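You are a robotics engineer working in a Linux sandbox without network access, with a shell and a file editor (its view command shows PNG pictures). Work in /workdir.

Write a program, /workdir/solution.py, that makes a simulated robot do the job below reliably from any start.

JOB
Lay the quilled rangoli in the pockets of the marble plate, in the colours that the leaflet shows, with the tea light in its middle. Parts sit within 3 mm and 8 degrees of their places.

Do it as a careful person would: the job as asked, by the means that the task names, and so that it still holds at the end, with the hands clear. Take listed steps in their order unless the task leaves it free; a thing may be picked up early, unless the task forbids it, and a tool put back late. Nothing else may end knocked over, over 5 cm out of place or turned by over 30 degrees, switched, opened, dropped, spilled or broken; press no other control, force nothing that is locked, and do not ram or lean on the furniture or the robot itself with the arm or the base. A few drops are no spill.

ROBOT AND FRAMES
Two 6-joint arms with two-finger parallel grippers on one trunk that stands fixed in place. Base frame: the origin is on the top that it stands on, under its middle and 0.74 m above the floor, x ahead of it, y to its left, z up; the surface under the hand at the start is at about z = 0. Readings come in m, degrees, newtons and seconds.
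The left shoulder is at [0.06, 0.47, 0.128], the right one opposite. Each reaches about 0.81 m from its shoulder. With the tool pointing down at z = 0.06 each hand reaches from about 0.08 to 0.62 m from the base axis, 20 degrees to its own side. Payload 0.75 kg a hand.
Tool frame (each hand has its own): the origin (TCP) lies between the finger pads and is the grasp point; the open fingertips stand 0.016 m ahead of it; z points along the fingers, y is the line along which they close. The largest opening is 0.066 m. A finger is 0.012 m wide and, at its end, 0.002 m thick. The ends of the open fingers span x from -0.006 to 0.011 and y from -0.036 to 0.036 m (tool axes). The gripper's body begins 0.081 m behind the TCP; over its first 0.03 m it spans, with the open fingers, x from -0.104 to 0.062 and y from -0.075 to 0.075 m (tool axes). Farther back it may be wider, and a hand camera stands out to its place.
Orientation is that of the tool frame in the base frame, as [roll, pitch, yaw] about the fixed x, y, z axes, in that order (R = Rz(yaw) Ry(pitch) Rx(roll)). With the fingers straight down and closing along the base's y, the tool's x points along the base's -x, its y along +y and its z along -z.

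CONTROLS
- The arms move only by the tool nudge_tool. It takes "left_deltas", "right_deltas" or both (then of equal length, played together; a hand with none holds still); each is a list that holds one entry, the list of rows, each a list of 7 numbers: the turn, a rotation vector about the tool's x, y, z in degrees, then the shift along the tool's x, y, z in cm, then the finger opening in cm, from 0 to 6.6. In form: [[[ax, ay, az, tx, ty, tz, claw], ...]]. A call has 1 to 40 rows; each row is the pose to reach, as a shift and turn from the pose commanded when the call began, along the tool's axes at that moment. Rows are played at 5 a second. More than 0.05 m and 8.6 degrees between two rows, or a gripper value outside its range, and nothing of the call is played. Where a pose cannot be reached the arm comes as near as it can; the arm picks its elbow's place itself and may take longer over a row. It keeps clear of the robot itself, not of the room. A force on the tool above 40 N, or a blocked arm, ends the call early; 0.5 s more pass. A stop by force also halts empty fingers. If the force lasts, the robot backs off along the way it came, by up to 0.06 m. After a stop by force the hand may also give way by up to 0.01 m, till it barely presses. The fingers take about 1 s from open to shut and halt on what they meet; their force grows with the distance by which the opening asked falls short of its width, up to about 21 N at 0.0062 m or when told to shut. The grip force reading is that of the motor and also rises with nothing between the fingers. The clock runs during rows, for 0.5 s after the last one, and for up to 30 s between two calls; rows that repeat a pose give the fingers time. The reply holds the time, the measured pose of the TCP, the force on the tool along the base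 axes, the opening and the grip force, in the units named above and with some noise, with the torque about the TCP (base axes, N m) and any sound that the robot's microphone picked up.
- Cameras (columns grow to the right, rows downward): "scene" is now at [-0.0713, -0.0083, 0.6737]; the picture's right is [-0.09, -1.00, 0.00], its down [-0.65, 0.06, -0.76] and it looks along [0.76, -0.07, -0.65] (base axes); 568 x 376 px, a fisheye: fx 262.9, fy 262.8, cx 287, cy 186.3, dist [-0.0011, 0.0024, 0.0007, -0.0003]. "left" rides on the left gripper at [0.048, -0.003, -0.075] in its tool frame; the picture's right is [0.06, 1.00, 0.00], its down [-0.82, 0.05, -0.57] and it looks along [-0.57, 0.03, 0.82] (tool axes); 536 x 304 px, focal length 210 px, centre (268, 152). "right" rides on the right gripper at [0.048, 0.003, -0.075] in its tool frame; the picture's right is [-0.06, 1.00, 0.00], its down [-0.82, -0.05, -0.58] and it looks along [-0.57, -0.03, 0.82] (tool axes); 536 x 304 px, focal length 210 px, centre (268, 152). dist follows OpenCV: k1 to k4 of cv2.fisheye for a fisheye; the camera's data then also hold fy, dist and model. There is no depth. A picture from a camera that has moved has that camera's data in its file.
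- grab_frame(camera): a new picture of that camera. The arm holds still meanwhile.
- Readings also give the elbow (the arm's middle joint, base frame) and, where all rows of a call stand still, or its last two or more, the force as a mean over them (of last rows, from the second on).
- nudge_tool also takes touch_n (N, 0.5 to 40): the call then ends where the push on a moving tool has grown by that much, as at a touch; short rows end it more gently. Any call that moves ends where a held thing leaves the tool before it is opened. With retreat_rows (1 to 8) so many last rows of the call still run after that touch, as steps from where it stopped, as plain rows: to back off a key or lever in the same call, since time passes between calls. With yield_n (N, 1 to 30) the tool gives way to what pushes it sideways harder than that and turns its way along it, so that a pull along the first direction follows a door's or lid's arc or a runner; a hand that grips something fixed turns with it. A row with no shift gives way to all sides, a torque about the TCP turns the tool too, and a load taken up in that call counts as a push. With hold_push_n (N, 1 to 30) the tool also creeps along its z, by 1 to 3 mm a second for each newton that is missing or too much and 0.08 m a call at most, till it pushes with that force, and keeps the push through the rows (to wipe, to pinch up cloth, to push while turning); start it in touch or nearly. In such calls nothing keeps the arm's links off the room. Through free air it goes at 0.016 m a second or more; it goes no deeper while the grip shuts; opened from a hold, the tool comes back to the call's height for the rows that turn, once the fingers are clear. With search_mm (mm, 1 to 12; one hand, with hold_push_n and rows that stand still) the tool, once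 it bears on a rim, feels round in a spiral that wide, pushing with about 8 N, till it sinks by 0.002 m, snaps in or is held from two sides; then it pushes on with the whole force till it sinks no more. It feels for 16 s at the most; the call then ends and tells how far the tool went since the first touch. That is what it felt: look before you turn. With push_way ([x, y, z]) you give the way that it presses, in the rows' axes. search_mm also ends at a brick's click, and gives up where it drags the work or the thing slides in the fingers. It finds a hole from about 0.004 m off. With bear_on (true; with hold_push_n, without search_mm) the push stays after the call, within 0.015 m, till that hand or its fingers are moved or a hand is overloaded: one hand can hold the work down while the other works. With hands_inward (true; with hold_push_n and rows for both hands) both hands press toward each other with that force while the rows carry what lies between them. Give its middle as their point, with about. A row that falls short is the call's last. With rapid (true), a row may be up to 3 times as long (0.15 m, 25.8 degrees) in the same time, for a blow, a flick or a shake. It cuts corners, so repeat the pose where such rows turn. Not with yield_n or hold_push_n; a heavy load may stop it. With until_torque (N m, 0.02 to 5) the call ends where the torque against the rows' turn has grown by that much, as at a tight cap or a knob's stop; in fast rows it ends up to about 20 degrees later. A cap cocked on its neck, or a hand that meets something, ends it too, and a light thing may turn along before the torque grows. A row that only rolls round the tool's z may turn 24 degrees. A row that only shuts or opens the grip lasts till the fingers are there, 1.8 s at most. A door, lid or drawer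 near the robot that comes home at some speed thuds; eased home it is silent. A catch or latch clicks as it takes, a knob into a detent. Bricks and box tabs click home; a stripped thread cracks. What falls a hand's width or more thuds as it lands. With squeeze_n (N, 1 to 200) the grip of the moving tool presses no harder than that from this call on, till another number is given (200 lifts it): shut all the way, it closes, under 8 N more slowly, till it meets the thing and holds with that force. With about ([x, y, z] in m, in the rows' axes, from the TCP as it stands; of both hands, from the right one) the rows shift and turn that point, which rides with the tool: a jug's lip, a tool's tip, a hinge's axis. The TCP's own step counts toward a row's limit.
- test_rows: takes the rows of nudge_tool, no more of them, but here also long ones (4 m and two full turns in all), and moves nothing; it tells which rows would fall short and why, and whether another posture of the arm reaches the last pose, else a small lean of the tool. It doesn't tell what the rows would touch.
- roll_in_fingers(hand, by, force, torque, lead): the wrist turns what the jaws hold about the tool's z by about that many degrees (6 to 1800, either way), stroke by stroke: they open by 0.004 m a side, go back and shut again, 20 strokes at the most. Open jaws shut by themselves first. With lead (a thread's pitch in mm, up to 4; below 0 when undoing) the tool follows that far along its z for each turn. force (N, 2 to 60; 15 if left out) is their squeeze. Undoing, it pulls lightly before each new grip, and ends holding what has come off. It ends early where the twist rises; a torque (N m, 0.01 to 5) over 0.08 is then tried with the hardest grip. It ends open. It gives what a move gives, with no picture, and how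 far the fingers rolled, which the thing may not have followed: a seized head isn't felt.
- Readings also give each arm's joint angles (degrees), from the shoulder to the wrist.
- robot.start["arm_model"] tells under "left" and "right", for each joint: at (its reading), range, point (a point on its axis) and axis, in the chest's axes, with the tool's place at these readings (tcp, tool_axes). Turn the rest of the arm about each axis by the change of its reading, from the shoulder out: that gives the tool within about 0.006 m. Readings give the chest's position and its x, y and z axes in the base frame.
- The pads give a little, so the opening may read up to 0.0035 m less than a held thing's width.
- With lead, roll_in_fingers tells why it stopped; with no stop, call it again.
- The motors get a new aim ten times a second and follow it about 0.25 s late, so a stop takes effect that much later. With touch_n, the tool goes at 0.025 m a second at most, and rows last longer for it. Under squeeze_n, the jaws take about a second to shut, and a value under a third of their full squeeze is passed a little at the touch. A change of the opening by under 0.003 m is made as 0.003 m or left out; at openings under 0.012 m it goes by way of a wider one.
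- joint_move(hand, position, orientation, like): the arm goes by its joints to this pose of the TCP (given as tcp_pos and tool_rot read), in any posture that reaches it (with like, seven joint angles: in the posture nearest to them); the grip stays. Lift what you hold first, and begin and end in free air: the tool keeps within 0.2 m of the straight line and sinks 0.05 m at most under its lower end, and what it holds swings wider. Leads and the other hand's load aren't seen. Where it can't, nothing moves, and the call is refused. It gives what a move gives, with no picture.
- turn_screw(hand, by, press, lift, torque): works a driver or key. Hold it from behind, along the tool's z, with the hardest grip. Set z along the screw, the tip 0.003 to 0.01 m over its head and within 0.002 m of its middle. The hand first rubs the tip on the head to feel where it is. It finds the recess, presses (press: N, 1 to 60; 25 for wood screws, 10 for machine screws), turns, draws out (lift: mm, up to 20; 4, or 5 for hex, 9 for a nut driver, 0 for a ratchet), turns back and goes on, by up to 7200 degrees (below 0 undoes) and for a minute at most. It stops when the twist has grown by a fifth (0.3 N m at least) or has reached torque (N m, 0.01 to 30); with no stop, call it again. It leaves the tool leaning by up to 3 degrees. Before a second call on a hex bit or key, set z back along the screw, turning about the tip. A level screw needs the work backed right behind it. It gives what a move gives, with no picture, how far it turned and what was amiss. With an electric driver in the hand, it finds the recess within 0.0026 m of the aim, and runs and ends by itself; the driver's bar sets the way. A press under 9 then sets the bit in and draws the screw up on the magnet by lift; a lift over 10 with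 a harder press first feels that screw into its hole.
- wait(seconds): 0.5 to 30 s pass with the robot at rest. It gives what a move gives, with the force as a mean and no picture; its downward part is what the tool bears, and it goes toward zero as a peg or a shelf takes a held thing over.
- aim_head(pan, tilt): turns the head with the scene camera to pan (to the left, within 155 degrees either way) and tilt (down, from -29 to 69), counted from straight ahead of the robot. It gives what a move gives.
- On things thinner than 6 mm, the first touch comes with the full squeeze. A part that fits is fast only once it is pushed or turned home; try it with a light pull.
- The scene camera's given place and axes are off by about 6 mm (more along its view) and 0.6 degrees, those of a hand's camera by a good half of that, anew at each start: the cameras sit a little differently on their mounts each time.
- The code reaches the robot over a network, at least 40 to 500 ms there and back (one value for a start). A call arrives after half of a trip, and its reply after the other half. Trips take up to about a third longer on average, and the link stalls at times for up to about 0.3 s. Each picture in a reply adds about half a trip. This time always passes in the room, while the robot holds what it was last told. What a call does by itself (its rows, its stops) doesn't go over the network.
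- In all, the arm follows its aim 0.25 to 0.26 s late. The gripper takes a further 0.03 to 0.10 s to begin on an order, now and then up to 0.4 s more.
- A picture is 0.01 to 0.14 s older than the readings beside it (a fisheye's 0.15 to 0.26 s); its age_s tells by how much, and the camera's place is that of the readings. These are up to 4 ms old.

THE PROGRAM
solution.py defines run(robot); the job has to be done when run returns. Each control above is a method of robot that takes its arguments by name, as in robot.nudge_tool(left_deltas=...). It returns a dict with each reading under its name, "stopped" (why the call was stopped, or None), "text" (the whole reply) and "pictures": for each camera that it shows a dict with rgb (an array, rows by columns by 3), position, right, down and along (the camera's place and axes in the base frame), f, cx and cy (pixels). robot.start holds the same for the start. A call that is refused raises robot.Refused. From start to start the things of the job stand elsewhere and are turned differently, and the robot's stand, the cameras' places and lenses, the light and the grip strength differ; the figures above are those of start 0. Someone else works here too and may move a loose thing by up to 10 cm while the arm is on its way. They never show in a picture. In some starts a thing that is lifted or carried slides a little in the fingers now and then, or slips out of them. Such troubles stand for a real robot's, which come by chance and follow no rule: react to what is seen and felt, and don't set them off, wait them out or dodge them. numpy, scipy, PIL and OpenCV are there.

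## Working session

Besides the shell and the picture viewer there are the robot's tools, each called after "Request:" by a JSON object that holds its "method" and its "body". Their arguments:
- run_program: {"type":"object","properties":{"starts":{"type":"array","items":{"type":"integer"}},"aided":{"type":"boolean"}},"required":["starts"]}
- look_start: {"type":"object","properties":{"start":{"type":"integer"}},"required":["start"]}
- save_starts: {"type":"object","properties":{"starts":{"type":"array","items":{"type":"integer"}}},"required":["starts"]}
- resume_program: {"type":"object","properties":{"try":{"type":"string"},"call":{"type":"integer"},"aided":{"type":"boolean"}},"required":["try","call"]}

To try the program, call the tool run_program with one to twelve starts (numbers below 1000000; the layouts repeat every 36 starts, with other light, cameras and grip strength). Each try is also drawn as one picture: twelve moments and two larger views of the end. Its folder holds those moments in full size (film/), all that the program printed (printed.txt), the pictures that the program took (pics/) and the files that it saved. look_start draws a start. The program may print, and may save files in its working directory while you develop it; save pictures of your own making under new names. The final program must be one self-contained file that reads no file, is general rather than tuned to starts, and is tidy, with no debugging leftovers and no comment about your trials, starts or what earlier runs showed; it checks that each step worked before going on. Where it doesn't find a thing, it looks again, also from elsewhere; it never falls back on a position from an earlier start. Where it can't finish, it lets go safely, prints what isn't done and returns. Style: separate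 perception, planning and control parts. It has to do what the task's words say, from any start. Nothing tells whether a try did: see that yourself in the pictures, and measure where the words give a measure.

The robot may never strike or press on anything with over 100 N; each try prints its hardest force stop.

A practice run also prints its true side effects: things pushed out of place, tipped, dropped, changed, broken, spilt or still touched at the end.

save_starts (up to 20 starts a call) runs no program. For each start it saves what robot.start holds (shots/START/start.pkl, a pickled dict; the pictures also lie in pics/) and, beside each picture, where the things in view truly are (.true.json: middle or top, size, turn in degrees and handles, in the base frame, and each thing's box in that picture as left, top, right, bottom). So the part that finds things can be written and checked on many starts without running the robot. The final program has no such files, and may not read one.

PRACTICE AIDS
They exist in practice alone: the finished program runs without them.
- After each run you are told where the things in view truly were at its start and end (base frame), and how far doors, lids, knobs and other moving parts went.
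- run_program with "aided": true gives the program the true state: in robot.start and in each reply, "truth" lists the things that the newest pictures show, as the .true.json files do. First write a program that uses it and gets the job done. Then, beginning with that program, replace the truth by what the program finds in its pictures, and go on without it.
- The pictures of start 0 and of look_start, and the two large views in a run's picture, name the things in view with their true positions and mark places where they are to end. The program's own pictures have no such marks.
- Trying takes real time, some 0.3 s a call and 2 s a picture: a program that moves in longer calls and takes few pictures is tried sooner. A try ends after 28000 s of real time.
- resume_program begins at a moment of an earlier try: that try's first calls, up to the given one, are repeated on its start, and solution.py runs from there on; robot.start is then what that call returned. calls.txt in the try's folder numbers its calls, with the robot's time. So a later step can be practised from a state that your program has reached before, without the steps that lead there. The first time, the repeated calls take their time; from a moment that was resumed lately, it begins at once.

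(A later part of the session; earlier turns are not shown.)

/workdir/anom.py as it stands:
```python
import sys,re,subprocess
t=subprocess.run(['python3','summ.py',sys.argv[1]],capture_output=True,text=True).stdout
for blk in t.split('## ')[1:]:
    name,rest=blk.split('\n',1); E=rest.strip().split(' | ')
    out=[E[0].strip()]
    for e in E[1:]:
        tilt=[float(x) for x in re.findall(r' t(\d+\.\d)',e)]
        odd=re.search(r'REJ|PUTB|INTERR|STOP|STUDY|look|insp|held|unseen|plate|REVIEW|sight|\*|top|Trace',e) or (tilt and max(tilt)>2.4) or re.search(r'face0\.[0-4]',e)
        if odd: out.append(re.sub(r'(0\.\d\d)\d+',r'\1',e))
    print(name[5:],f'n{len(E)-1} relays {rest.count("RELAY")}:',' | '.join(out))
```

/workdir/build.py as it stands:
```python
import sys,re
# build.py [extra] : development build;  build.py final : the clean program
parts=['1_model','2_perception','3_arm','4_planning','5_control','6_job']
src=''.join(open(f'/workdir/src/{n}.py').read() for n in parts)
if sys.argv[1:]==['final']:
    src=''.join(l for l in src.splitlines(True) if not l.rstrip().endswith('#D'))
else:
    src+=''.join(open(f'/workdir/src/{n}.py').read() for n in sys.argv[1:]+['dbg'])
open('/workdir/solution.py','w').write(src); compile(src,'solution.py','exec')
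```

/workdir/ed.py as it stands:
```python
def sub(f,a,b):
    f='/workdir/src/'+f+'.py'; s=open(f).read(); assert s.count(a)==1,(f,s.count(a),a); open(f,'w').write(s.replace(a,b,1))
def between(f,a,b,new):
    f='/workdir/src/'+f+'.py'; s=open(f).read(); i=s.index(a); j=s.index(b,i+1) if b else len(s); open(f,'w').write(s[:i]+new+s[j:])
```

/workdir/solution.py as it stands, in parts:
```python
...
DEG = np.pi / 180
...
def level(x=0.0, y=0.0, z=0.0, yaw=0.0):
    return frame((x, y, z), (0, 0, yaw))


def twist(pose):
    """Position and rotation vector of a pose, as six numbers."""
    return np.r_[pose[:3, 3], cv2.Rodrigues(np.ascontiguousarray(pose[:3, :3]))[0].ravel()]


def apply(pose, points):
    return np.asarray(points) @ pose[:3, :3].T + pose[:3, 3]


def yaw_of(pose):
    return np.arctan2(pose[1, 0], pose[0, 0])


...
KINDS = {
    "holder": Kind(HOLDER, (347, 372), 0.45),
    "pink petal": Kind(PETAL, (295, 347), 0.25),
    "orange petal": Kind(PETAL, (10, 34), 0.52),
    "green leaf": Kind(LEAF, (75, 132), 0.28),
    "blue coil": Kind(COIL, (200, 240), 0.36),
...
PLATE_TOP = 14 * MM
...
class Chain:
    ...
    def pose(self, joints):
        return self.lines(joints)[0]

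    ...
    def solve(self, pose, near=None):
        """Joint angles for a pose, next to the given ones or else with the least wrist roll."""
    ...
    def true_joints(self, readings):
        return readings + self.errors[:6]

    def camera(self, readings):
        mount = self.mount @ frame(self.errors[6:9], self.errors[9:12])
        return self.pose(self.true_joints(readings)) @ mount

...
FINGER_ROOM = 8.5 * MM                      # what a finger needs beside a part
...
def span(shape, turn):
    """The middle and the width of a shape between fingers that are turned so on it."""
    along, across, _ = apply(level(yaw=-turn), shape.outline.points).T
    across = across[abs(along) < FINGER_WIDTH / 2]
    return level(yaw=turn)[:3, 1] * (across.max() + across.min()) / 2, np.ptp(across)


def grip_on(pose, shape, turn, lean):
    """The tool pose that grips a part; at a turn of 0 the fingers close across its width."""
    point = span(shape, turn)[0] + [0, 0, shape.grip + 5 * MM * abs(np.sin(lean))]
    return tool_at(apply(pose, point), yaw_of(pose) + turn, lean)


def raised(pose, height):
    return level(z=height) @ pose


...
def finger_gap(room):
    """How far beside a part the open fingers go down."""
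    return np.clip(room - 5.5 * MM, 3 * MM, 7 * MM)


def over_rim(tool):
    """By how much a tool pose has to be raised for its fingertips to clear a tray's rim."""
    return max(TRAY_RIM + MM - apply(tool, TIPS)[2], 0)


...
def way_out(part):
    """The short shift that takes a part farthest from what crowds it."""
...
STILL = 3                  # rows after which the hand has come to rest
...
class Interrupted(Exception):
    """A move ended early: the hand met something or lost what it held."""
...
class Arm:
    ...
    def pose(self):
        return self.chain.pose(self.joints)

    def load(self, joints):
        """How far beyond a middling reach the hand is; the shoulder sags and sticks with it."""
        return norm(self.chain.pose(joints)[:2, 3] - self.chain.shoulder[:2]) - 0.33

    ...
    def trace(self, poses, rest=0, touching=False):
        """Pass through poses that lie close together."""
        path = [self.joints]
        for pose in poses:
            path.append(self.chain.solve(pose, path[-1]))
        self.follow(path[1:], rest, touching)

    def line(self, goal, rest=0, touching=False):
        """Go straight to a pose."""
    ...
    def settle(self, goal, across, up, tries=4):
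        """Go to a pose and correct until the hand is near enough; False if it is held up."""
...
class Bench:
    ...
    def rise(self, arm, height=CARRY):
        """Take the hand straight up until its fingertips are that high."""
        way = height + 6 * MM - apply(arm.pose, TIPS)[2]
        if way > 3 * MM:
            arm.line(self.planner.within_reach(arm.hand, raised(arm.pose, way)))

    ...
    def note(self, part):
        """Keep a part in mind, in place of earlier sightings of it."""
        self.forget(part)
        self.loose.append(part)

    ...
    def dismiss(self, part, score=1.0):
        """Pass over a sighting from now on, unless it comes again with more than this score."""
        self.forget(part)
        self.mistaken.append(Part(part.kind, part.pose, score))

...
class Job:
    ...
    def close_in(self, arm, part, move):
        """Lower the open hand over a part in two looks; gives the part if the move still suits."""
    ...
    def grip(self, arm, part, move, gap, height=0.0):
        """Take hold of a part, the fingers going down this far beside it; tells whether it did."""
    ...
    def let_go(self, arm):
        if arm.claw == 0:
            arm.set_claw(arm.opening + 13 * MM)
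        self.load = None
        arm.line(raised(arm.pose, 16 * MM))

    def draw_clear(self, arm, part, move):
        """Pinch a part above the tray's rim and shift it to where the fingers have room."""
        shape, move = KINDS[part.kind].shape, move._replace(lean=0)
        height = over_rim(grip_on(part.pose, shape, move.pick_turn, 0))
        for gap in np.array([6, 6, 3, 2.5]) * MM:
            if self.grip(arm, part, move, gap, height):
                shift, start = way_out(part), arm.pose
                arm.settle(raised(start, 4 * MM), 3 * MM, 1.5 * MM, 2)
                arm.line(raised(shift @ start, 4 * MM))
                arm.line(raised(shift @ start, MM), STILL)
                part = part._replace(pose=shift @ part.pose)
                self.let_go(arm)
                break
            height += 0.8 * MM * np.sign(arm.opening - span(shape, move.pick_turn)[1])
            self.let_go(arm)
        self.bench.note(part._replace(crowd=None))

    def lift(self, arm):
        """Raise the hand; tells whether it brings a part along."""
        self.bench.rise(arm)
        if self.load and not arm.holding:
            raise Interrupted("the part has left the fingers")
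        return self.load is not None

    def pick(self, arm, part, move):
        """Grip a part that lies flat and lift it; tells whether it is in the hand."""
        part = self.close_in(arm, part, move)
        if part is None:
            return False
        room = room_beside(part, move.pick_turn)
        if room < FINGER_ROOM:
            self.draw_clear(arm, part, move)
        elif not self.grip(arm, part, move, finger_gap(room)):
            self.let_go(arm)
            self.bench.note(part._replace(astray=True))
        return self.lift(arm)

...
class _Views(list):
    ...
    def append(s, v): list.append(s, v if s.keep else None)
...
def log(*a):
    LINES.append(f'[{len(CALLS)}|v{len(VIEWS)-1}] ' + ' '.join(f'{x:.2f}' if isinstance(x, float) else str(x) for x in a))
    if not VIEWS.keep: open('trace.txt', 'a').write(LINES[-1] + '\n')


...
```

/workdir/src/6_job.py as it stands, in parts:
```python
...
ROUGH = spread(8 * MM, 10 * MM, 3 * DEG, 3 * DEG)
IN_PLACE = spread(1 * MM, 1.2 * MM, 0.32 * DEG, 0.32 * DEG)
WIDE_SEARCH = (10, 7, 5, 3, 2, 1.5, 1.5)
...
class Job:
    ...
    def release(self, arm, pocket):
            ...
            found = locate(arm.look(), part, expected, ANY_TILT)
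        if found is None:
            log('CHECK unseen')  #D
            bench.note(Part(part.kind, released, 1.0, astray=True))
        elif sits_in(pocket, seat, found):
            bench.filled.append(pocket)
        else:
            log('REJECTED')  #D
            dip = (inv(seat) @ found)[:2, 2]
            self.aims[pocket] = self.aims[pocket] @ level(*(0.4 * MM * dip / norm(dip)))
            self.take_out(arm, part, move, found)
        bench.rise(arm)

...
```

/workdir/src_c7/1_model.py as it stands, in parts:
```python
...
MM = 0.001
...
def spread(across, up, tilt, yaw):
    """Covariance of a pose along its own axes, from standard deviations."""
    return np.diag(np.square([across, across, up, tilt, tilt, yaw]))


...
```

```bash
cd /workdir && cat > t66.py <<'EOF'
import pickle,sys,numpy as np,cv2
g={}; exec(open('solution.py').read().split('import resource')[0],g)
g['log']=lambda *a:None
globals().update(g)
go={}; exec(open('runs/025_start56/solution.py').read().split('import resource')[0],go)
np.set_printoptions(precision=2,suppress=True,linewidth=220)
U=np.r_[[1000]*3,[1/DEG]*3]
D=pickle.load(open('v/cal.pkl','rb'))
AL={'old':[],'new':[]};Y={'old':[],'new':[]};Z={'old':[],'new':[]}
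for d in D:
    T,_,_=pickle.load(open(f"v/tr/{d['run']}.pkl",'rb'))
    line=d['run'][9:]
    for nm,G in(('old',go),('new',g)):
        chains={h:G['Chain'](d['start'],h) for h in('left','right')}
        S=[G['Sighting'](chains[s['hand']],s['readings'],s['plate'],s['info']) for s in d['S'] if s['cal']]
        p0=S[0].chain.camera(S[0].readings)@S[0].plate
        guess=level(*p0[:2,3],PLATE_TOP,yaw_of(p0)); W=[]
        for k in range(1,len(S)+1): plate,worst=G['calibrate'](list(chains.values()),S[:k],guess); W.append(worst)
        res=np.array([twist(inv(plate)@chains[s['hand']].camera(s['readings'])@s['plate'])*U for s in d['S'] if not s['cal']])
        AL[nm].append(res)
        pz=[(apply(chains[p['hand']].camera(p['readings']),p['local'])[2]-p['z'])*1e3 for p in d['P']]; Z[nm]+=pz
        ys={h:[] for h in chains}
        for t in T:
            for r in t:
                if r['what']=='load' and r['ok'] and t[0]['kind'] not in('tea light',):
                    ch=chains[r['hand']]; local=inv(r['view']['pose'])@r['tool']@r['held']
                    mount=inv(ch.pose(ch.true_joints(r['readings'])))@ch.camera(r['readings'])
                    ys[r['hand']].append(apply(mount@local,[0,0,0.0105])[1]*1e3)
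        y=[np.median(v) for v in ys.values()]; Y[nm]+=y
        line+=f' | {nm} worst {max(W)*1e3:.2f} res {np.median(res,0)[:3]} sd {res.std(0)[:3]} pz {np.sqrt(np.mean(np.square(pz))):.2f} y {np.array(y)}'
    print(line)
for nm in AL:
    A=np.vstack(AL[nm]); print(nm,'rms',np.sqrt(np.median(A**2,0))*1.48,'mean',np.median(A,0),'y rms',np.sqrt(np.mean(np.square(Y[nm]))),'pz',np.sqrt(np.mean(np.square(Z[nm]))))
EOF
export OMP_NUM_THREADS=1 OPENBLAS_NUM_THREADS=1; time python3 t66.py
```

```text
39 | old worst 0.60 res [-0.33 -0.05 -0.02] sd [0.24 0.21 0.31] pz 0.92 y [-0.08  0.19] | new worst 0.44 res [0.07 0.01 0.03] sd [0.16 0.14 0.15] pz 0.57 y [ 0.05 -0.04]
47 | old worst 0.45 res [-0.01  0.03  0.07] sd [0.41 0.2  0.18] pz 0.62 y [ 0.25 -0.2 ] | new worst 0.40 res [ 0.02 -0.05  0.07] sd [0.32 0.23 0.17] pz 0.39 y [ 0.29 -0.17]
52 | old worst 0.93 res [0.04 0.31 0.22] sd [0.43 0.33 0.4 ] pz 1.21 y [ 0.15 -0.03] | new worst 0.22 res [-0.01  0.09  0.08] sd [0.21 0.16 0.18] pz 0.68 y [0.05 0.01]
69 | old worst 0.78 res [-0.05  0.08  0.12] sd [0.36 0.28 0.21] pz 0.36 y [-0.  -0.2] | new worst 0.49 res [-0.18  0.1   0.1 ] sd [0.21 0.25 0.19] pz 0.26 y [-0.01 -0.03]
46 | old worst 0.48 res [ 0.08 -0.05  0.16] sd [0.17 0.21 0.18] pz 0.37 y [ 0.05 -0.14] | new worst 0.32 res [0.07 0.02 0.14] sd [0.22 0.15 0.15] pz 0.38 y [ 0.08 -0.06]
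49 | old worst 1.53 res [0.5  0.12 0.18] sd [0.4  0.49 0.34] pz 1.71 y [ 0.55 -0.65] | new worst 0.43 res [-0.2   0.02 -0.01] sd [0.25 0.18 0.16] pz 0.40 y [ 0.19 -0.23]
51 | old worst 0.77 res [0.18 0.04 0.23] sd [0.19 0.29 0.24] pz 0.42 y [0.02 0.18] | new worst 0.24 res [-0.08  0.08  0.21] sd [0.15 0.19 0.2 ] pz 0.35 y [ 0.05 -0.05]
53 | old worst 0.67 res [-0.29 -0.07  0.14] sd [0.31 0.33 0.23] pz 0.78 y [ 0.06 -0.17] | new worst 0.27 res [-0.07 -0.01  0.14] sd [0.16 0.16 0.18] pz 0.28 y [ 0.08 -0.1 ]
54 | old worst 0.89 res [-0.25 -0.15  0.1 ] sd [0.22 0.23 0.26] pz 0.89 y [-0.15 -0.06] | new worst 0.54 res [ 0.   -0.06  0.02] sd [0.16 0.21 0.15] pz 0.65 y [-0.15  0.02]
55 | old worst 0.61 res [-0.01 -0.25  0.12] sd [0.22 0.2  0.18] pz 0.72 y [-0.11  0.08] | new worst 0.43 res [ 0.08 -0.03  0.18] sd [0.12 0.14 0.14] pz 0.33 y [ 0.02 -0.08]
56 | old worst 1.41 res [ 0.06 -1.29  0.03] sd [0.59 0.64 0.36] pz 1.97 y [-0.46  0.71] | new worst 0.32 res [ 0.87 -1.14  0.08] sd [0.48 0.62 0.17] pz 0.62 y [-0.27  0.14]
58 | old worst 0.47 res [-0.03  0.02  0.05] sd [0.24 0.2  0.14] pz 0.44 y [-0.17  0.03] | new worst 0.28 res [-0.07  0.13  0.05] sd [0.16 0.13 0.18] pz 0.53 y [-0.14 -0.05]
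60 | old worst 0.55 res [0.02 0.13 0.05] sd [0.18 0.19 0.25] pz 1.44 y [0.17 0.24] | new worst 0.33 res [ 0.07 -0.07  0.15] sd [0.19 0.16 0.17] pz 0.81 y [ 0.2 -0. ]
61 | old worst 0.40 res [-0.05 -0.06  0.09] sd [0.17 0.17 0.22] pz 0.45 y [-0.04 -0.21] | new worst 0.37 res [-0.04 -0.04  0.09] sd [0.16 0.15 0.19] pz 0.45 y [-0.02 -0.13]
62 | old worst 0.53 res [0.05 0.09 0.05] sd [0.17 0.2  0.16] pz 0.20 y [-0.12  0.25] | new worst 0.33 res [0.04 0.09 0.08] sd [0.13 0.12 0.15] pz 0.20 y [-0.07  0.01]
63 | old worst 0.81 res [-0.02  0.22  0.17] sd [0.51 0.26 0.3 ] pz 1.10 y [ 0.03 -0.13] | new worst 0.27 res [-0.03 -0.03  0.09] sd [0.18 0.16 0.14] pz 0.34 y [-0.03 -0.13]
64 | old worst 0.70 res [ 0.25 -0.21  0.19] sd [0.32 0.31 0.23] pz 0.51 y [ 0.09 -0.61] | new worst 0.31 res [-0.04 -0.16  0.09] sd [0.16 0.21 0.16] pz 0.34 y [ 0.07 -0.21]
65 | old worst 0.82 res [-0.24  0.07  0.02] sd [0.16 0.26 0.14] pz 0.35 y [ 0.17 -0.1 ] | new worst 0.83 res [-0.19 -0.04  0.06] sd [0.14 0.23 0.15] pz 0.26 y [ 0.17 -0.13]
67 | old worst 0.56 res [-0.21 -0.02  0.17] sd [0.23 0.19 0.17] pz 0.27 y [-0.01 -0.32] | new worst 0.31 res [-0.07 -0.05  0.1 ] sd [0.16 0.12 0.14] pz 0.35 y [-0.03 -0.15]
70 | old worst 0.40 res [ 0.3  -0.08  0.21] sd [0.18 0.27 0.25] pz 0.67 y [ 0.02 -0.27] | new worst 0.27 res [-0.09 -0.05  0.13] sd [0.16 0.16 0.18] pz 0.34 y [-0.06 -0.17]
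old rms [0.35 0.27 0.26 0.07 0.08 0.08] mean [-0.01 -0.01  0.11 -0.   -0.    0.01] y rms 0.2565985769544708 pz 0.8906925485830598
new rms [0.22 0.2  0.2  0.05 0.05 0.05] mean [-0.02 -0.02  0.09  0.   -0.    0.01] y rms 0.12323781609597999 pz 0.45539245688222124
real	1m15.985s
user	1m12.642s
sys	0m3.118s
```

```bash
cd /workdir && python3 - <<'EOF'
from ed import *
sub('6_job','IN_PLACE = spread(1 * MM, 1.2 * MM, 0.32 * DEG, 0.32 * DEG)','IN_PLACE = spread(1 * MM, 0.6 * MM, 0.15 * DEG, 0.32 * DEG)')
sub('6_job','''            dip = (inv(seat) @ found)[:2, 2]
            self.aims[pocket] = self.aims[pocket] @ level(*(0.4 * MM * dip / norm(dip)))
''','''            dip = (inv(seat) @ found)[:2, 2]
            self.aims[pocket] = self.aims[pocket] @ level(*(0.4 * MM * dip / max(norm(dip), 0.06)))
''')
EOF
python3 build.py; grep -n -B12 -A6 "INTERR" runs/025_start65/trace.txt | grep -v "settle" | cut -c1-170 | head -70
```

```text
465-[556|v105] inspect blue coil 0.88 64 1.00 0.17 [249.18 165.88   3.98  -0.01   0.     0.  ]
466-[556|v105] room -1.24
467-[558|v106] inspect blue coil 0.86 59 0.92 0.10 [248.98 165.96   4.08  -0.    -0.05  -0.  ]
468-[558|v106] room -0.38
476-[566|v106] grip 16.30 [ 69.02 -26.06   8.67   0.22  -0.35  -0.65]
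477:[567|v106] INTERRUPTED the hand fell short of its aim 29.00 [236.57  96.79  20.92]
478-[571|v107] looked (np.float64(0.2765713402038552), np.float64(0.09678519747716244)) blue coil 0.64@0.242,0.145
479-[571|v107] == blue coil [241.72 144.7    2.  ] pocket 13 right 6.40 -21.00 astray
480-[578|v110] STUDY blue coil 0.25 [242.5  142.16   4.12] 3.44 -17.02
481-[578|v110] == blue coil [242.5  142.16   4.12] pocket 13 right 5.74 -21.00 
482-[581|v111] inspect blue coil 0.91 63 0.98 0.18 [242.74 142.86   3.97   0.    -0.04 -17.02]
483-[581|v111] room -0.53
--
485-[583|v112] inspect blue coil 0.90 63 0.98 0.14 [242.66 142.95   3.97  -0.01  -0.08 -17.02]
486-[583|v112] room 0.34
487-[585|v113] inspect blue coil 0.92 64 1.00 0.20 [242.33 143.07   4.    -0.02  -0.14 -17.02]
488-[585|v113] room -0.55
496-[593|v113] grip 27.30 [53.88 -3.61  8.65 -0.17  2.3   0.59]
497:[595|v113] INTERRUPTED the hand fell short of its aim 40.00 [224.    96.46  20.99]
498-[599|v114] looked (np.float64(0.2639958938055571), np.float64(0.09646314196921707)) blue coil 0.87@0.249,0.136
499-[599|v114] == blue coil [248.95 136.02   2.  ] pocket 13 right 5.62 -21.00 astray
500-[606|v117] STUDY blue coil 0.23 [249.93 133.88   4.42] 3.13 -31.59
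501-[606|v117] == blue coil [249.93 133.88   4.42] pocket 13 right 5.40 -21.00 
502-[609|v118] inspect blue coil 0.88 64 1.00 0.03 [250.61 134.27   3.96  -0.01  -0.06 -31.59]
503-[609|v118] room -0.09
--
516-[621|v120] grip 11.90 [ 44.94 -11.04   8.28   0.1    2.14  -1.37]
524-[631|v120] grip 26.20 [ 45.32 -15.54   8.17   0.41   0.35  -1.54]
525:[632|v120] INTERRUPTED the hand fell short of its aim 39.40 [238.95  91.75  20.49]
526-[636|v121] looked (np.float64(0.2789521275817862), np.float64(0.09174761999425837)) blue coil 0.35@0.223,0.108
527-[638|v122] looked (np.float64(0.37895212758178626), np.float64(0.09174761999425837)) yellow coil 0.71@0.359,0.143
528-[640|v123] looked (np.float64(0.17895212758178625), np.float64(0.09174761999425837))
529-[640|v123] == blue coil [223.72 108.93   2.  ] pocket 13 right 2.70 -15.00 astray
530-[647|v126] STUDY blue coil 0.20 [224.37 106.8    4.41] 3.58 -29.84
531-[647|v126] == blue coil [224.37 106.8    4.41] pocket 13 right 2.59 -15.00 
```

```bash
cd /workdir && cat > e71.py <<'EOF'
from ed import *
between('6_job','    def draw_clear(self, arm, part, move):','    def lift(self, arm):','''    def draw_clear(self, part):
        """Pinch a part above the tray's rim and shift it to where the fingers have room."""
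        bench, shape, shift = self.bench, KINDS[part.kind].shape, way_out(part)
        move = self.planner.move(part, shift @ part.pose)
        log('DRAW', move.hand, move.cost, move.pick_turn / DEG, move.lean / DEG)  #D
        if move.hand is None:
            return bench.dismiss(part)
        arm = bench.arms[move.hand]
        part = self.close_in(arm, part, move)
        if part is None:
            return None
        height = over_rim(grip_on(part.pose, shape, move.pick_turn, move.lean))
        for gap in np.array([6, 6, 3, 2.5]) * MM:
            if self.grip(arm, part, move, gap, height):
                start = arm.pose
                arm.settle(raised(start, 4 * MM), 3 * MM, 1.5 * MM, 2)
                arm.line(raised(shift @ start, 4 * MM))
                arm.line(raised(shift @ start, MM), STILL)
                part = part._replace(pose=shift @ part.pose)
                self.let_go(arm)
                break
            height += 0.8 * MM * np.sign(arm.opening - span(shape, move.pick_turn)[1])
            self.let_go(arm)
        bench.note(part._replace(crowd=None))
        bench.rise(arm)

''')
sub('6_job','''        if room < FINGER_ROOM:
            self.draw_clear(arm, part, move)
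        elif not self.grip(arm, part, move, finger_gap(room)):
''','''        if room < FINGER_ROOM:
            self.bench.rise(arm)
            self.draw_clear(part)
            return False
        if not self.grip(arm, part, move, finger_gap(room)):
''')
sub('5_control','''            path.append(self.chain.solve(pose, path[-1]))
''','''            path.append(self.chain.solve(pose, path[-1]))
            if norm(self.chain.pose(path[-1])[:3, 3] - pose[:3, 3]) > 2 * MM:
                raise Interrupted("the arm is too short for this move")
''')
EOF
python3 e71.py && python3 build.py && grep -c "" solution.py; for f in runs/02[245]_*/trace.txt; do awk -v f=$f '/ grip /{gsub(/[\[\]]/," "); if (sqrt($4*$4+$5*$5)>3) print f,$0}' $f; done | cut -c1-120 | head
```

```text
2097
runs/022_start52/trace.txt  261|v55  grip 41.00  -4.32  0.08 -5.27 -0.06 -0.37 -0.15 
runs/024_start53/trace.txt  117|v36  grip 40.80  -3.34  0.12 -4.73 -0.14 -0.33 -0.09 
runs/025_start65/trace.txt  566|v106  grip 16.30   69.02 -26.06   8.67   0.22  -0.35  -0.65 
runs/025_start65/trace.txt  593|v113  grip 27.30  53.88 -3.61  8.65 -0.17  2.3   0.59 
runs/025_start65/trace.txt  621|v120  grip 11.90   44.94 -11.04   8.28   0.1    2.14  -1.37 
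runs/025_start65/trace.txt  631|v120  grip 26.20   45.32 -15.54   8.17   0.41   0.35  -1.54 
runs/025_start70/trace.txt  480|v101  grip 21.80   2.83 -1.03  2.31  0.15  0.64 -0.12 
```

```bash
cd /workdir && for p in "022_start52 261" "024_start53 117" "025_start70 480"; do set -- $p; echo "## $1"; grep -B14 -A4 "^\[$2|.* grip" runs/$1/trace.txt | cut -c1-130; done
```

```text
## 022_start52
[243|v53]     settle [ 0.45  0.16 -0.56]
[244|v53] grip 25.30 [-1.12 -0.26 -0.56  0.05 -0.13 -0.04]
[247|v53]     settle [ 0.66 -2.08  1.64]
[248|v53]     settle [0.76 0.66 0.66]
[252|v53] == orange petal [ 313.12 -123.94    3.84] pocket 5 left 6.97 -21.00 
[254|v54] inspect orange petal 0.88 89 0.93 1.14 [ 315.08 -127.02    4.05   -0.06    0.06  111.65]
[254|v54] room 22.61
[256|v55] inspect orange petal 0.86 90 0.94 1.05 [ 315.16 -126.91    3.55   -0.2     0.19  111.59]
[256|v55] room 22.14
[257|v55]     settle [-0.93  0.1  -3.02]
[258|v55]     settle [-0.25 -0.13  0.45]
[259|v55]     settle [-0.13  0.25  0.85]
[260|v55]     settle [-0.27  1.   -2.46]
[261|v55]     settle [ 0.86 -1.96  6.47]
[261|v55] grip 41.00 [-4.32  0.08 -5.27 -0.06 -0.37 -0.15]
[263|v55] == orange petal [ 315.16 -126.91    3.55] pocket 6 right 6.64 15.00 astray
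[270|v58] STUDY orange petal 0.24 [ 313.3  -127.43    2.51] 1.48 111.46
[270|v58] == orange petal [ 313.3  -127.43    2.51] pocket 5 left 7.53 -21.00 
[273|v59] inspect orange petal 0.84 87 0.91 1.06 [ 315.19 -126.87    4.05   -0.03    0.05  111.66]
## 024_start53
[103|v33]   trim [ 1.65 -0.12  5.52 -0.05  0.06  0.19]
[104|v33]   press [ 0.77 -0.67  2.65 -0.25 -0.24  0.02] [0. 0.]
[105|v33]   circle [ 0.38 -0.5   1.87 -0.35 -0.24 -0.08] [-0.54  0.47]
[106|v33]   circle [ 0.49  0.14 -0.94 -0.25 -0.25 -0.17] [-0.8   0.82]
[110|v34] plate 459 0.98 -0.08 [-0.01 -0.08  0.36 -0.09  0.15  0.01]
[110|v34]   face 0.7320598 [-0.03  0.3   0.01  0.35  0.45  2.12]
[110|v34] CHECK pink petal [0.09 0.21 0.01 0.35 0.45 2.12] tilt 0.57
[111|v34] == pink petal [ 226.44 -108.92    2.  ] pocket 2 left 2.61 -15.00 
[113|v35] inspect pink petal 0.88 96 1.00 1.81 [ 229.11 -111.99    4.06    0.02    0.05   95.22]
[113|v35] room 23.90
[115|v36] inspect pink petal 0.87 96 1.00 2.10 [ 229.1  -112.      4.29   -0.09    0.16   95.18]
[115|v36] room 23.91
[116|v36]     settle [ 0.14  0.08 -2.8 ]
[117|v36]     settle [ 0.3  -1.98  5.44]
[117|v36] grip 40.80 [-3.34  0.12 -4.73 -0.14 -0.33 -0.09]
[119|v36] == pink petal [ 229.1  -112.      4.29] pocket 3 right 2.62 -8.00 astray
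[126|v39] STUDY pink petal 0.33 [ 227.93 -109.62    3.35] 2.48 95.34
[126|v39] == pink petal [ 227.93 -109.62    3.35] pocket 2 left 2.71 -15.00 
[129|v40] inspect pink petal 0.86 96 1.00 1.82 [ 228.97 -111.79    4.05    0.02    0.07   94.93]
## 025_start70
[464|v98]   down [-0.2   0.35 11.45 -0.07  0.02 -0.31]
[465|v98]   trim [-0.01 -0.19  8.26  0.03  0.02 -0.32]
[466|v98]   trim [ 0.28  0.26  6.75  0.14 -0.08  0.08]
[467|v98]   press [ 0.2  -0.65 -0.35 -0.06 -0.09  0.17] [0. 0.]
[471|v99] plate 87 0.99 -0.04 [-0.02 -0.23  0.21 -0.02 -0.01 -0.08]
[471|v99]   face 0.846769 [ 0.67 -0.74 -0.12  0.49 -0.34 -0.48]
[471|v99] CHECK yellow coil [ 0.59 -0.86 -0.12  0.5  -0.34  0.  ] tilt 0.60
[472|v99] == yellow coil [ 461.17 -337.53    2.  ] pocket 18 right 0.09 0.00 
[475|v100] inspect yellow coil 0.87 60 0.94 0.53 [ 463.76 -339.2    -0.01    0.14   -0.05   -0.  ]
[475|v100] room inf
[477|v101] inspect yellow coil 0.92 51 0.80 1.16 [ 464.02 -339.19    0.3     0.19   -0.09   -0.  ]
[477|v101] room inf
[478|v101]     settle [-0.32  1.   -0.68]
[479|v101]     settle [-0.93  0.49  0.05]
[480|v101] grip 21.80 [ 2.83 -1.03  2.31  0.15  0.64 -0.12]
[484|v102]   face 0.93178874 [-0.66 -0.58  0.38 -0.3   0.51 -0.35]
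[484|v102]   face 0.92938244 [ 0.19 -0.02  0.01 -0.01 -0.   -0.37]
[484|v102] held [-0.33 -0.53  0.01 -0.01 -0.   -0.72] y -0.46 w 21.80
[484|v102] plate 73 1.00 0.00 [-0.17  0.33  0.56 -0.02 -0.09 -0.07]
```

Request:
{"method": "run_program", "body": {"starts": [60,56,65,49]}}

```text
start 60: the program ran to its end; ended at 1114 s after 649 calls; force stops 0; side effects: none; picture: runs/026_start60/film.png
truly, at the start (base frame, m): marble rangoli plate middle [0.299, -0.057, 0.007], turned -172.0 degrees; large quilled petal middle [0.338, 0.252, 0.012], turned -115.0 degrees; large quilled leaf middle [0.324, 0.341, 0.012], turned -142.0 degrees; large quilled coil middle [0.338, 0.192, 0.012], turned 70.0 degrees; large quilled petal middle [0.274, 0.159, 0.012], turned -93.0 degrees; large quilled leaf middle [0.446, 0.235, 0.012], turned -93.0 degrees; large quilled coil middle [0.323, 0.414, 0.008], turned -152.0 degrees; large quilled petal middle [0.214, 0.42, 0.008], turned 38.0 degrees; large quilled leaf middle [0.446, 0.311, 0.012], turned 83.0 degrees; large quilled coil middle [0.394, 0.227, 0.012], turned -82.0 degrees; large quilled petal middle [0.331, -0.269, 0.012], turned 101.0 degrees; large quilled leaf middle [0.274, -0.345, 0.012], turned -80.0 degrees; large quilled coil middle [0.331, -0.421, 0.012], turned -90.0 degrees; large quilled petal middle [0.274, -0.269, 0.012], turned 95.0 degrees; large quilled leaf middle [0.331, -0.345, 0.012], turned -88.0 degrees; large quilled coil middle [0.274, -0.421, 0.012], turned -96.0 degrees
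truly, at the end (base frame, m): marble rangoli plate middle [0.299, -0.057, 0.007], turned -172.0 degrees; large quilled petal middle [0.244, -0.035, 0.017], turned 158.0 degrees; large quilled leaf middle [0.21, -0.07, 0.017], turned -171.0 degrees; large quilled coil middle [0.204, -0.02, 0.017], turned 53.0 degrees; large quilled petal middle [0.29, 0.001, 0.017], turned 99.0 degrees; large quilled leaf middle [0.333, 0.027, 0.017], turned -111.0 degrees; large quilled coil middle [0.284, 0.043, 0.017], turned 150.0 degrees; large quilled petal middle [0.344, -0.021, 0.017], turned 38.0 degrees; large quilled leaf middle [0.243, 0.013, 0.017], turned 129.0 degrees; large quilled coil middle [0.378, 0.006, 0.017], turned -169.0 degrees; large quilled petal middle [0.252, -0.093, 0.017], turned -142.0 degrees; large quilled leaf middle [0.265, -0.141, 0.017], turned -112.0 degrees; large quilled coil middle [0.392, -0.095, 0.017], turned -87.0 degrees; large quilled petal middle [0.307, -0.116, 0.017], turned -84.0 degrees; large quilled leaf middle [0.387, -0.045, 0.017], turned -173.0 degrees; large quilled coil middle [0.313, -0.158, 0.017], turned -23.0 degrees
The rangoli is laid.
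cpu 82 calls 649 views 126 MB 235

start 56: the program ran to its end; ended at 1011 s after 562 calls; force stops 0; side effects: none; picture: runs/026_start56/film.png
truly, at the start (base frame, m): marble rangoli plate middle [0.319, -0.013, 0.007], turned -91.0 degrees; large quilled petal middle [0.311, 0.469, 0.008], turned 61.0 degrees; large quilled leaf middle [0.345, 0.393, 0.012], turned 168.0 degrees; large quilled coil middle [0.333, 0.222, 0.012], turned -85.0 degrees; large quilled petal middle [0.274, 0.209, 0.012], turned -93.0 degrees; large quilled leaf middle [0.446, 0.285, 0.012], turned -93.0 degrees; large quilled coil middle [0.394, 0.225, 0.012], turned 150.0 degrees; large quilled petal middle [0.3, 0.3, 0.012], turned -19.0 degrees; large quilled leaf middle [0.446, 0.361, 0.012], turned 83.0 degrees; large quilled coil middle [0.38, 0.318, 0.012], turned 118.0 degrees; large quilled petal middle [0.331, -0.219, 0.012], turned 101.0 degrees; large quilled leaf middle [0.274, -0.295, 0.012], turned -80.0 degrees; large quilled coil middle [0.331, -0.371, 0.012], turned -90.0 degrees; large quilled petal middle [0.274, -0.219, 0.012], turned 95.0 degrees; large quilled leaf middle [0.331, -0.295, 0.012], turned -88.0 degrees; large quilled coil middle [0.274, -0.371, 0.012], turned -96.0 degrees
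truly, at the end (base frame, m): marble rangoli plate middle [0.319, -0.013, 0.007], turned -91.0 degrees; large quilled petal middle [0.29, 0.038, 0.017], turned 119.0 degrees; large quilled leaf middle [0.397, 0.031, 0.017], turned -150.0 degrees; large quilled coil middle [0.419, -0.015, 0.017], turned -82.0 degrees; large quilled petal middle [0.348, 0.037, 0.017], turned 60.0 degrees; large quilled leaf middle [0.241, 0.033, 0.017], turned -30.0 degrees; large quilled coil middle [0.371, 0.074, 0.017], turned 84.0 degrees; large quilled petal middle [0.378, -0.015, 0.017], turned 0.0 degrees; large quilled leaf middle [0.32, 0.076, 0.017], turned 90.0 degrees; large quilled coil middle [0.269, 0.074, 0.017], turned 88.0 degrees; large quilled petal middle [0.261, -0.013, 0.017], turned 179.0 degrees; large quilled leaf middle [0.396, -0.06, 0.017], turned 148.0 degrees; large quilled coil middle [0.369, -0.101, 0.017], turned -25.0 degrees; large quilled petal middle [0.289, -0.063, 0.017], turned -121.0 degrees; large quilled leaf middle [0.317, -0.104, 0.017], turned -91.0 degrees; large quilled coil middle [0.267, -0.1, 0.017], turned -66.0 degrees
The rangoli is laid.
cpu 77 calls 562 views 118 MB 229

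start 65: the program ran to its end; ended at 1100 s after 665 calls; force stops 0; side effects: none; picture: runs/026_start65/film.png
truly, at the start (base frame, m): marble rangoli plate middle [0.344, -0.099, 0.007], turned -93.0 degrees; large quilled petal middle [0.331, 0.185, 0.012], turned -81.0 degrees; large quilled leaf middle [0.288, 0.235, 0.012], turned -172.0 degrees; large quilled coil middle [0.382, 0.209, 0.012], turned 27.0 degrees; large quilled petal middle [0.274, 0.109, 0.012], turned -93.0 degrees; large quilled leaf middle [0.446, 0.185, 0.012], turned -93.0 degrees; large quilled coil middle [0.383, 0.167, 0.012], turned 74.0 degrees; large quilled petal middle [0.299, 0.351, 0.008], turned -4.0 degrees; large quilled leaf middle [0.446, 0.261, 0.012], turned 83.0 degrees; large quilled coil middle [0.246, 0.169, 0.012], turned -103.0 degrees; large quilled petal middle [0.331, -0.319, 0.012], turned 101.0 degrees; large quilled leaf middle [0.274, -0.395, 0.012], turned -80.0 degrees; large quilled coil middle [0.331, -0.471, 0.012], turned -90.0 degrees; large quilled petal middle [0.274, -0.319, 0.012], turned 95.0 degrees; large quilled leaf middle [0.331, -0.395, 0.012], turned -88.0 degrees; large quilled coil middle [0.274, -0.471, 0.012], turned -96.0 degrees
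truly, at the end (base frame, m): marble rangoli plate middle [0.344, -0.099, 0.007], turned -93.0 degrees; large quilled petal middle [0.317, -0.046, 0.017], turned 117.0 degrees; large quilled leaf middle [0.347, -0.008, 0.017], turned 87.0 degrees; large quilled coil middle [0.297, -0.009, 0.017], turned -6.0 degrees; large quilled petal middle [0.285, -0.096, 0.017], turned 178.0 degrees; large quilled leaf middle [0.268, -0.05, 0.017], turned -32.0 degrees; large quilled coil middle [0.397, -0.013, 0.017], turned 5.0 degrees; large quilled petal middle [0.312, -0.149, 0.017], turned -122.0 degrees; large quilled leaf middle [0.423, -0.058, 0.017], turned 27.0 degrees; large quilled coil middle [0.445, -0.103, 0.017], turned -141.0 degrees; large quilled petal middle [0.371, -0.15, 0.017], turned -63.0 degrees; large quilled leaf middle [0.264, -0.14, 0.017], turned -153.0 degrees; large quilled coil middle [0.243, -0.094, 0.017], turned -70.0 degrees; large quilled petal middle [0.402, -0.102, 0.017], turned -3.0 degrees; large quilled leaf middle [0.419, -0.147, 0.017], turned 147.0 degrees; large quilled coil middle [0.29, -0.184, 0.017], turned -40.0 degrees
The rangoli is laid.
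cpu 82 calls 665 views 128 MB 238

start 49: the program ran to its end; ended at 932 s after 548 calls; force stops 0; side effects: none; picture: runs/026_start49/film.png
truly, at the start (base frame, m): marble rangoli plate middle [0.329, 0.046, 0.007], turned -83.0 degrees; large quilled petal middle [0.357, 0.327, 0.012], turned 95.0 degrees; large quilled leaf middle [0.311, 0.428, 0.012], turned 24.0 degrees; large quilled coil middle [0.294, 0.477, 0.008], turned 8.0 degrees; large quilled petal middle [0.274, 0.259, 0.012], turned -93.0 degrees; large quilled leaf middle [0.446, 0.335, 0.012], turned -93.0 degrees; large quilled coil middle [0.389, 0.411, 0.012], turned -103.0 degrees; large quilled petal middle [0.264, 0.346, 0.012], turned 117.0 degrees; large quilled leaf middle [0.446, 0.411, 0.012], turned 83.0 degrees; large quilled coil middle [0.331, 0.259, 0.012], turned -92.0 degrees; large quilled petal middle [0.331, -0.169, 0.012], turned 101.0 degrees; large quilled leaf middle [0.274, -0.245, 0.012], turned -80.0 degrees; large quilled coil middle [0.331, -0.321, 0.012], turned -90.0 degrees; large quilled petal middle [0.274, -0.169, 0.012], turned 95.0 degrees; large quilled leaf middle [0.331, -0.245, 0.012], turned -88.0 degrees; large quilled coil middle [0.274, -0.321, 0.012], turned -96.0 degrees
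truly, at the end (base frame, m): marble rangoli plate middle [0.329, 0.046, 0.007], turned -83.0 degrees; large quilled petal middle [0.294, 0.093, 0.017], turned 127.0 degrees; large quilled leaf middle [0.411, 0.01, 0.017], turned -22.0 degrees; large quilled coil middle [0.268, 0.126, 0.017], turned -136.0 degrees; large quilled petal middle [0.353, 0.1, 0.017], turned 67.0 degrees; large quilled leaf middle [0.319, 0.136, 0.017], turned -83.0 degrees; large quilled coil middle [0.369, 0.138, 0.017], turned 169.0 degrees; large quilled petal middle [0.387, 0.053, 0.017], turned 6.0 degrees; large quilled leaf middle [0.246, 0.082, 0.017], turned -24.0 degrees; large quilled coil middle [0.429, 0.056, 0.017], turned -91.0 degrees; large quilled petal middle [0.364, -0.001, 0.017], turned -54.0 degrees; large quilled leaf middle [0.339, -0.044, 0.017], turned -83.0 degrees; large quilled coil middle [0.229, 0.033, 0.017], turned -89.0 degrees; large quilled petal middle [0.305, -0.008, 0.017], turned -114.0 degrees; large quilled leaf middle [0.401, 0.099, 0.017], turned -143.0 degrees; large quilled coil middle [0.289, -0.047, 0.017], turned -58.0 degrees
The rangoli is laid.
cpu 78 calls 548 views 120 MB 229
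```

```bash
cd /workdir; python3 anom.py 026; grep -h calib runs/026_*/trace.txt | cut -c1-70; grep -h DRAW runs/026_*/trace.txt; grep -h "CHECK" runs/026_*/trace.txt | grep -v "holder\|tea" | tr -d '[]' | awk '{z=$(NF-5); s+=z*z; n++; if(z>m)m=z; t=$NF; if(t>mt)mt=t} END{print sqrt(s/n), m, mt, n}'
```

```text
026_start49 n24 relays 0: ov0.85 calib 0.37 ov0.84 | v82 blu>13l c1 L-8 insp(-0.19,0.00) | v84 blu>13l c1 L-8* STUDY blue coil inf look look look | v90 blu>13l c1 L-8* STUDY blue coil 0.10 [285.43 304.34 3.74] 1.34 -54.05 | v101 yel>16l c0 insp(0.74,1.00) g22 p1 t0.2 | v113 tea>19r c2 L-8 g37 p2o1 t1.3 REVIEW min 0.8 nan 2 argmin 12
026_start56 n24 relays 0: ov0.88 calib 0.28 ov0.88 | v70 gre>11r c0 insp(0.86,0.57) | v72 gre>11r c0* STUDY green leaf 0.31 [ 426.23 -394.37 4.46] 2.82 -7.32 | v75 gre>10r c0 insp(0.86,0.64) g18 p-0 t1.3 | v91 blu>13l c3 L-15 g22 p4o3o-0 face0.40 t1.3 | v111 tea>19r c0 g37 p3o0 t1.3 REVIEW min 0.7 nan 2 argmin 16
026_start60 n26 relays 0: ov0.87 calib 0.33 ov0.87 | v58 gre>9l c2 g18 p4o4o3o1 t4.7 REJECTED g18 | v70 gre>9l c2 g18 p4o3o1 t5.5 REJECTED g18 | v91 gre>11r c0 insp(0.86,0.78) g18 p0 t1.1 | v95 blu>14l c0 g22 p1o1 face0.48 t1.0 | v99 blu>13l c2 L-8 g22 p4o1 face0.40 t3.4 | v111 yel>18r c0 g22 plate(29,1.00,-0.58,0.1) p4o-0 t0.3 | v119 tea>19r c0 g37 p2o0 t0.7 REVIEW min 0.7 nan 1 argmin 11
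026_start65 n27 relays 2: ov0.83 calib 0.20 ov0.83 | v29 pin>2l c3 L-8 g25 p1 t5.9 REJECTED g26 | v33 pin>2l c2 L-8 g25 held(-0.1,-0.1,-0.1,0,-0,8) p0 t0.4 | v52 ora>6r c1 g25 held(-0.8,-0.1,-0.0,0,-0,-6) p5o1 t0.4 | v56 ora>5r c3 L-15 g25 held(-0.4,-0.0,-0.1,-0,-0,7) p0 t0.0 | v121 tea>19r c0 g37 p2o1 t1.0 REVIEW min 0.8 nan 0 argmin 12
[36|v14] calib 0.37 [330.44  48.07  14.     0.     0.     6.94] [-0.32
[36|v14] calib 0.28 [315.35 -13.88  14.     0.     0.    -0.8 ] [ 0.2 
[36|v14] calib 0.33 [301.75 -57.55  14.     0.     0.    38.17] [-0.14
[36|v14] calib 0.20 [ 342.08 -104.01   14.      0.      0.     -3.34] 
[277|v64] DRAW left 8.00 180.00 0.00
[314|v68] DRAW left 8.38 0.00 0.00
[439|v89] DRAW right 8.00 0.00 0.00
[379|v79] DRAW right 8.03 180.00 0.00
[520|v103] DRAW left 0.15 0.00 0.00
0.416706 1.41 5.88 75
```

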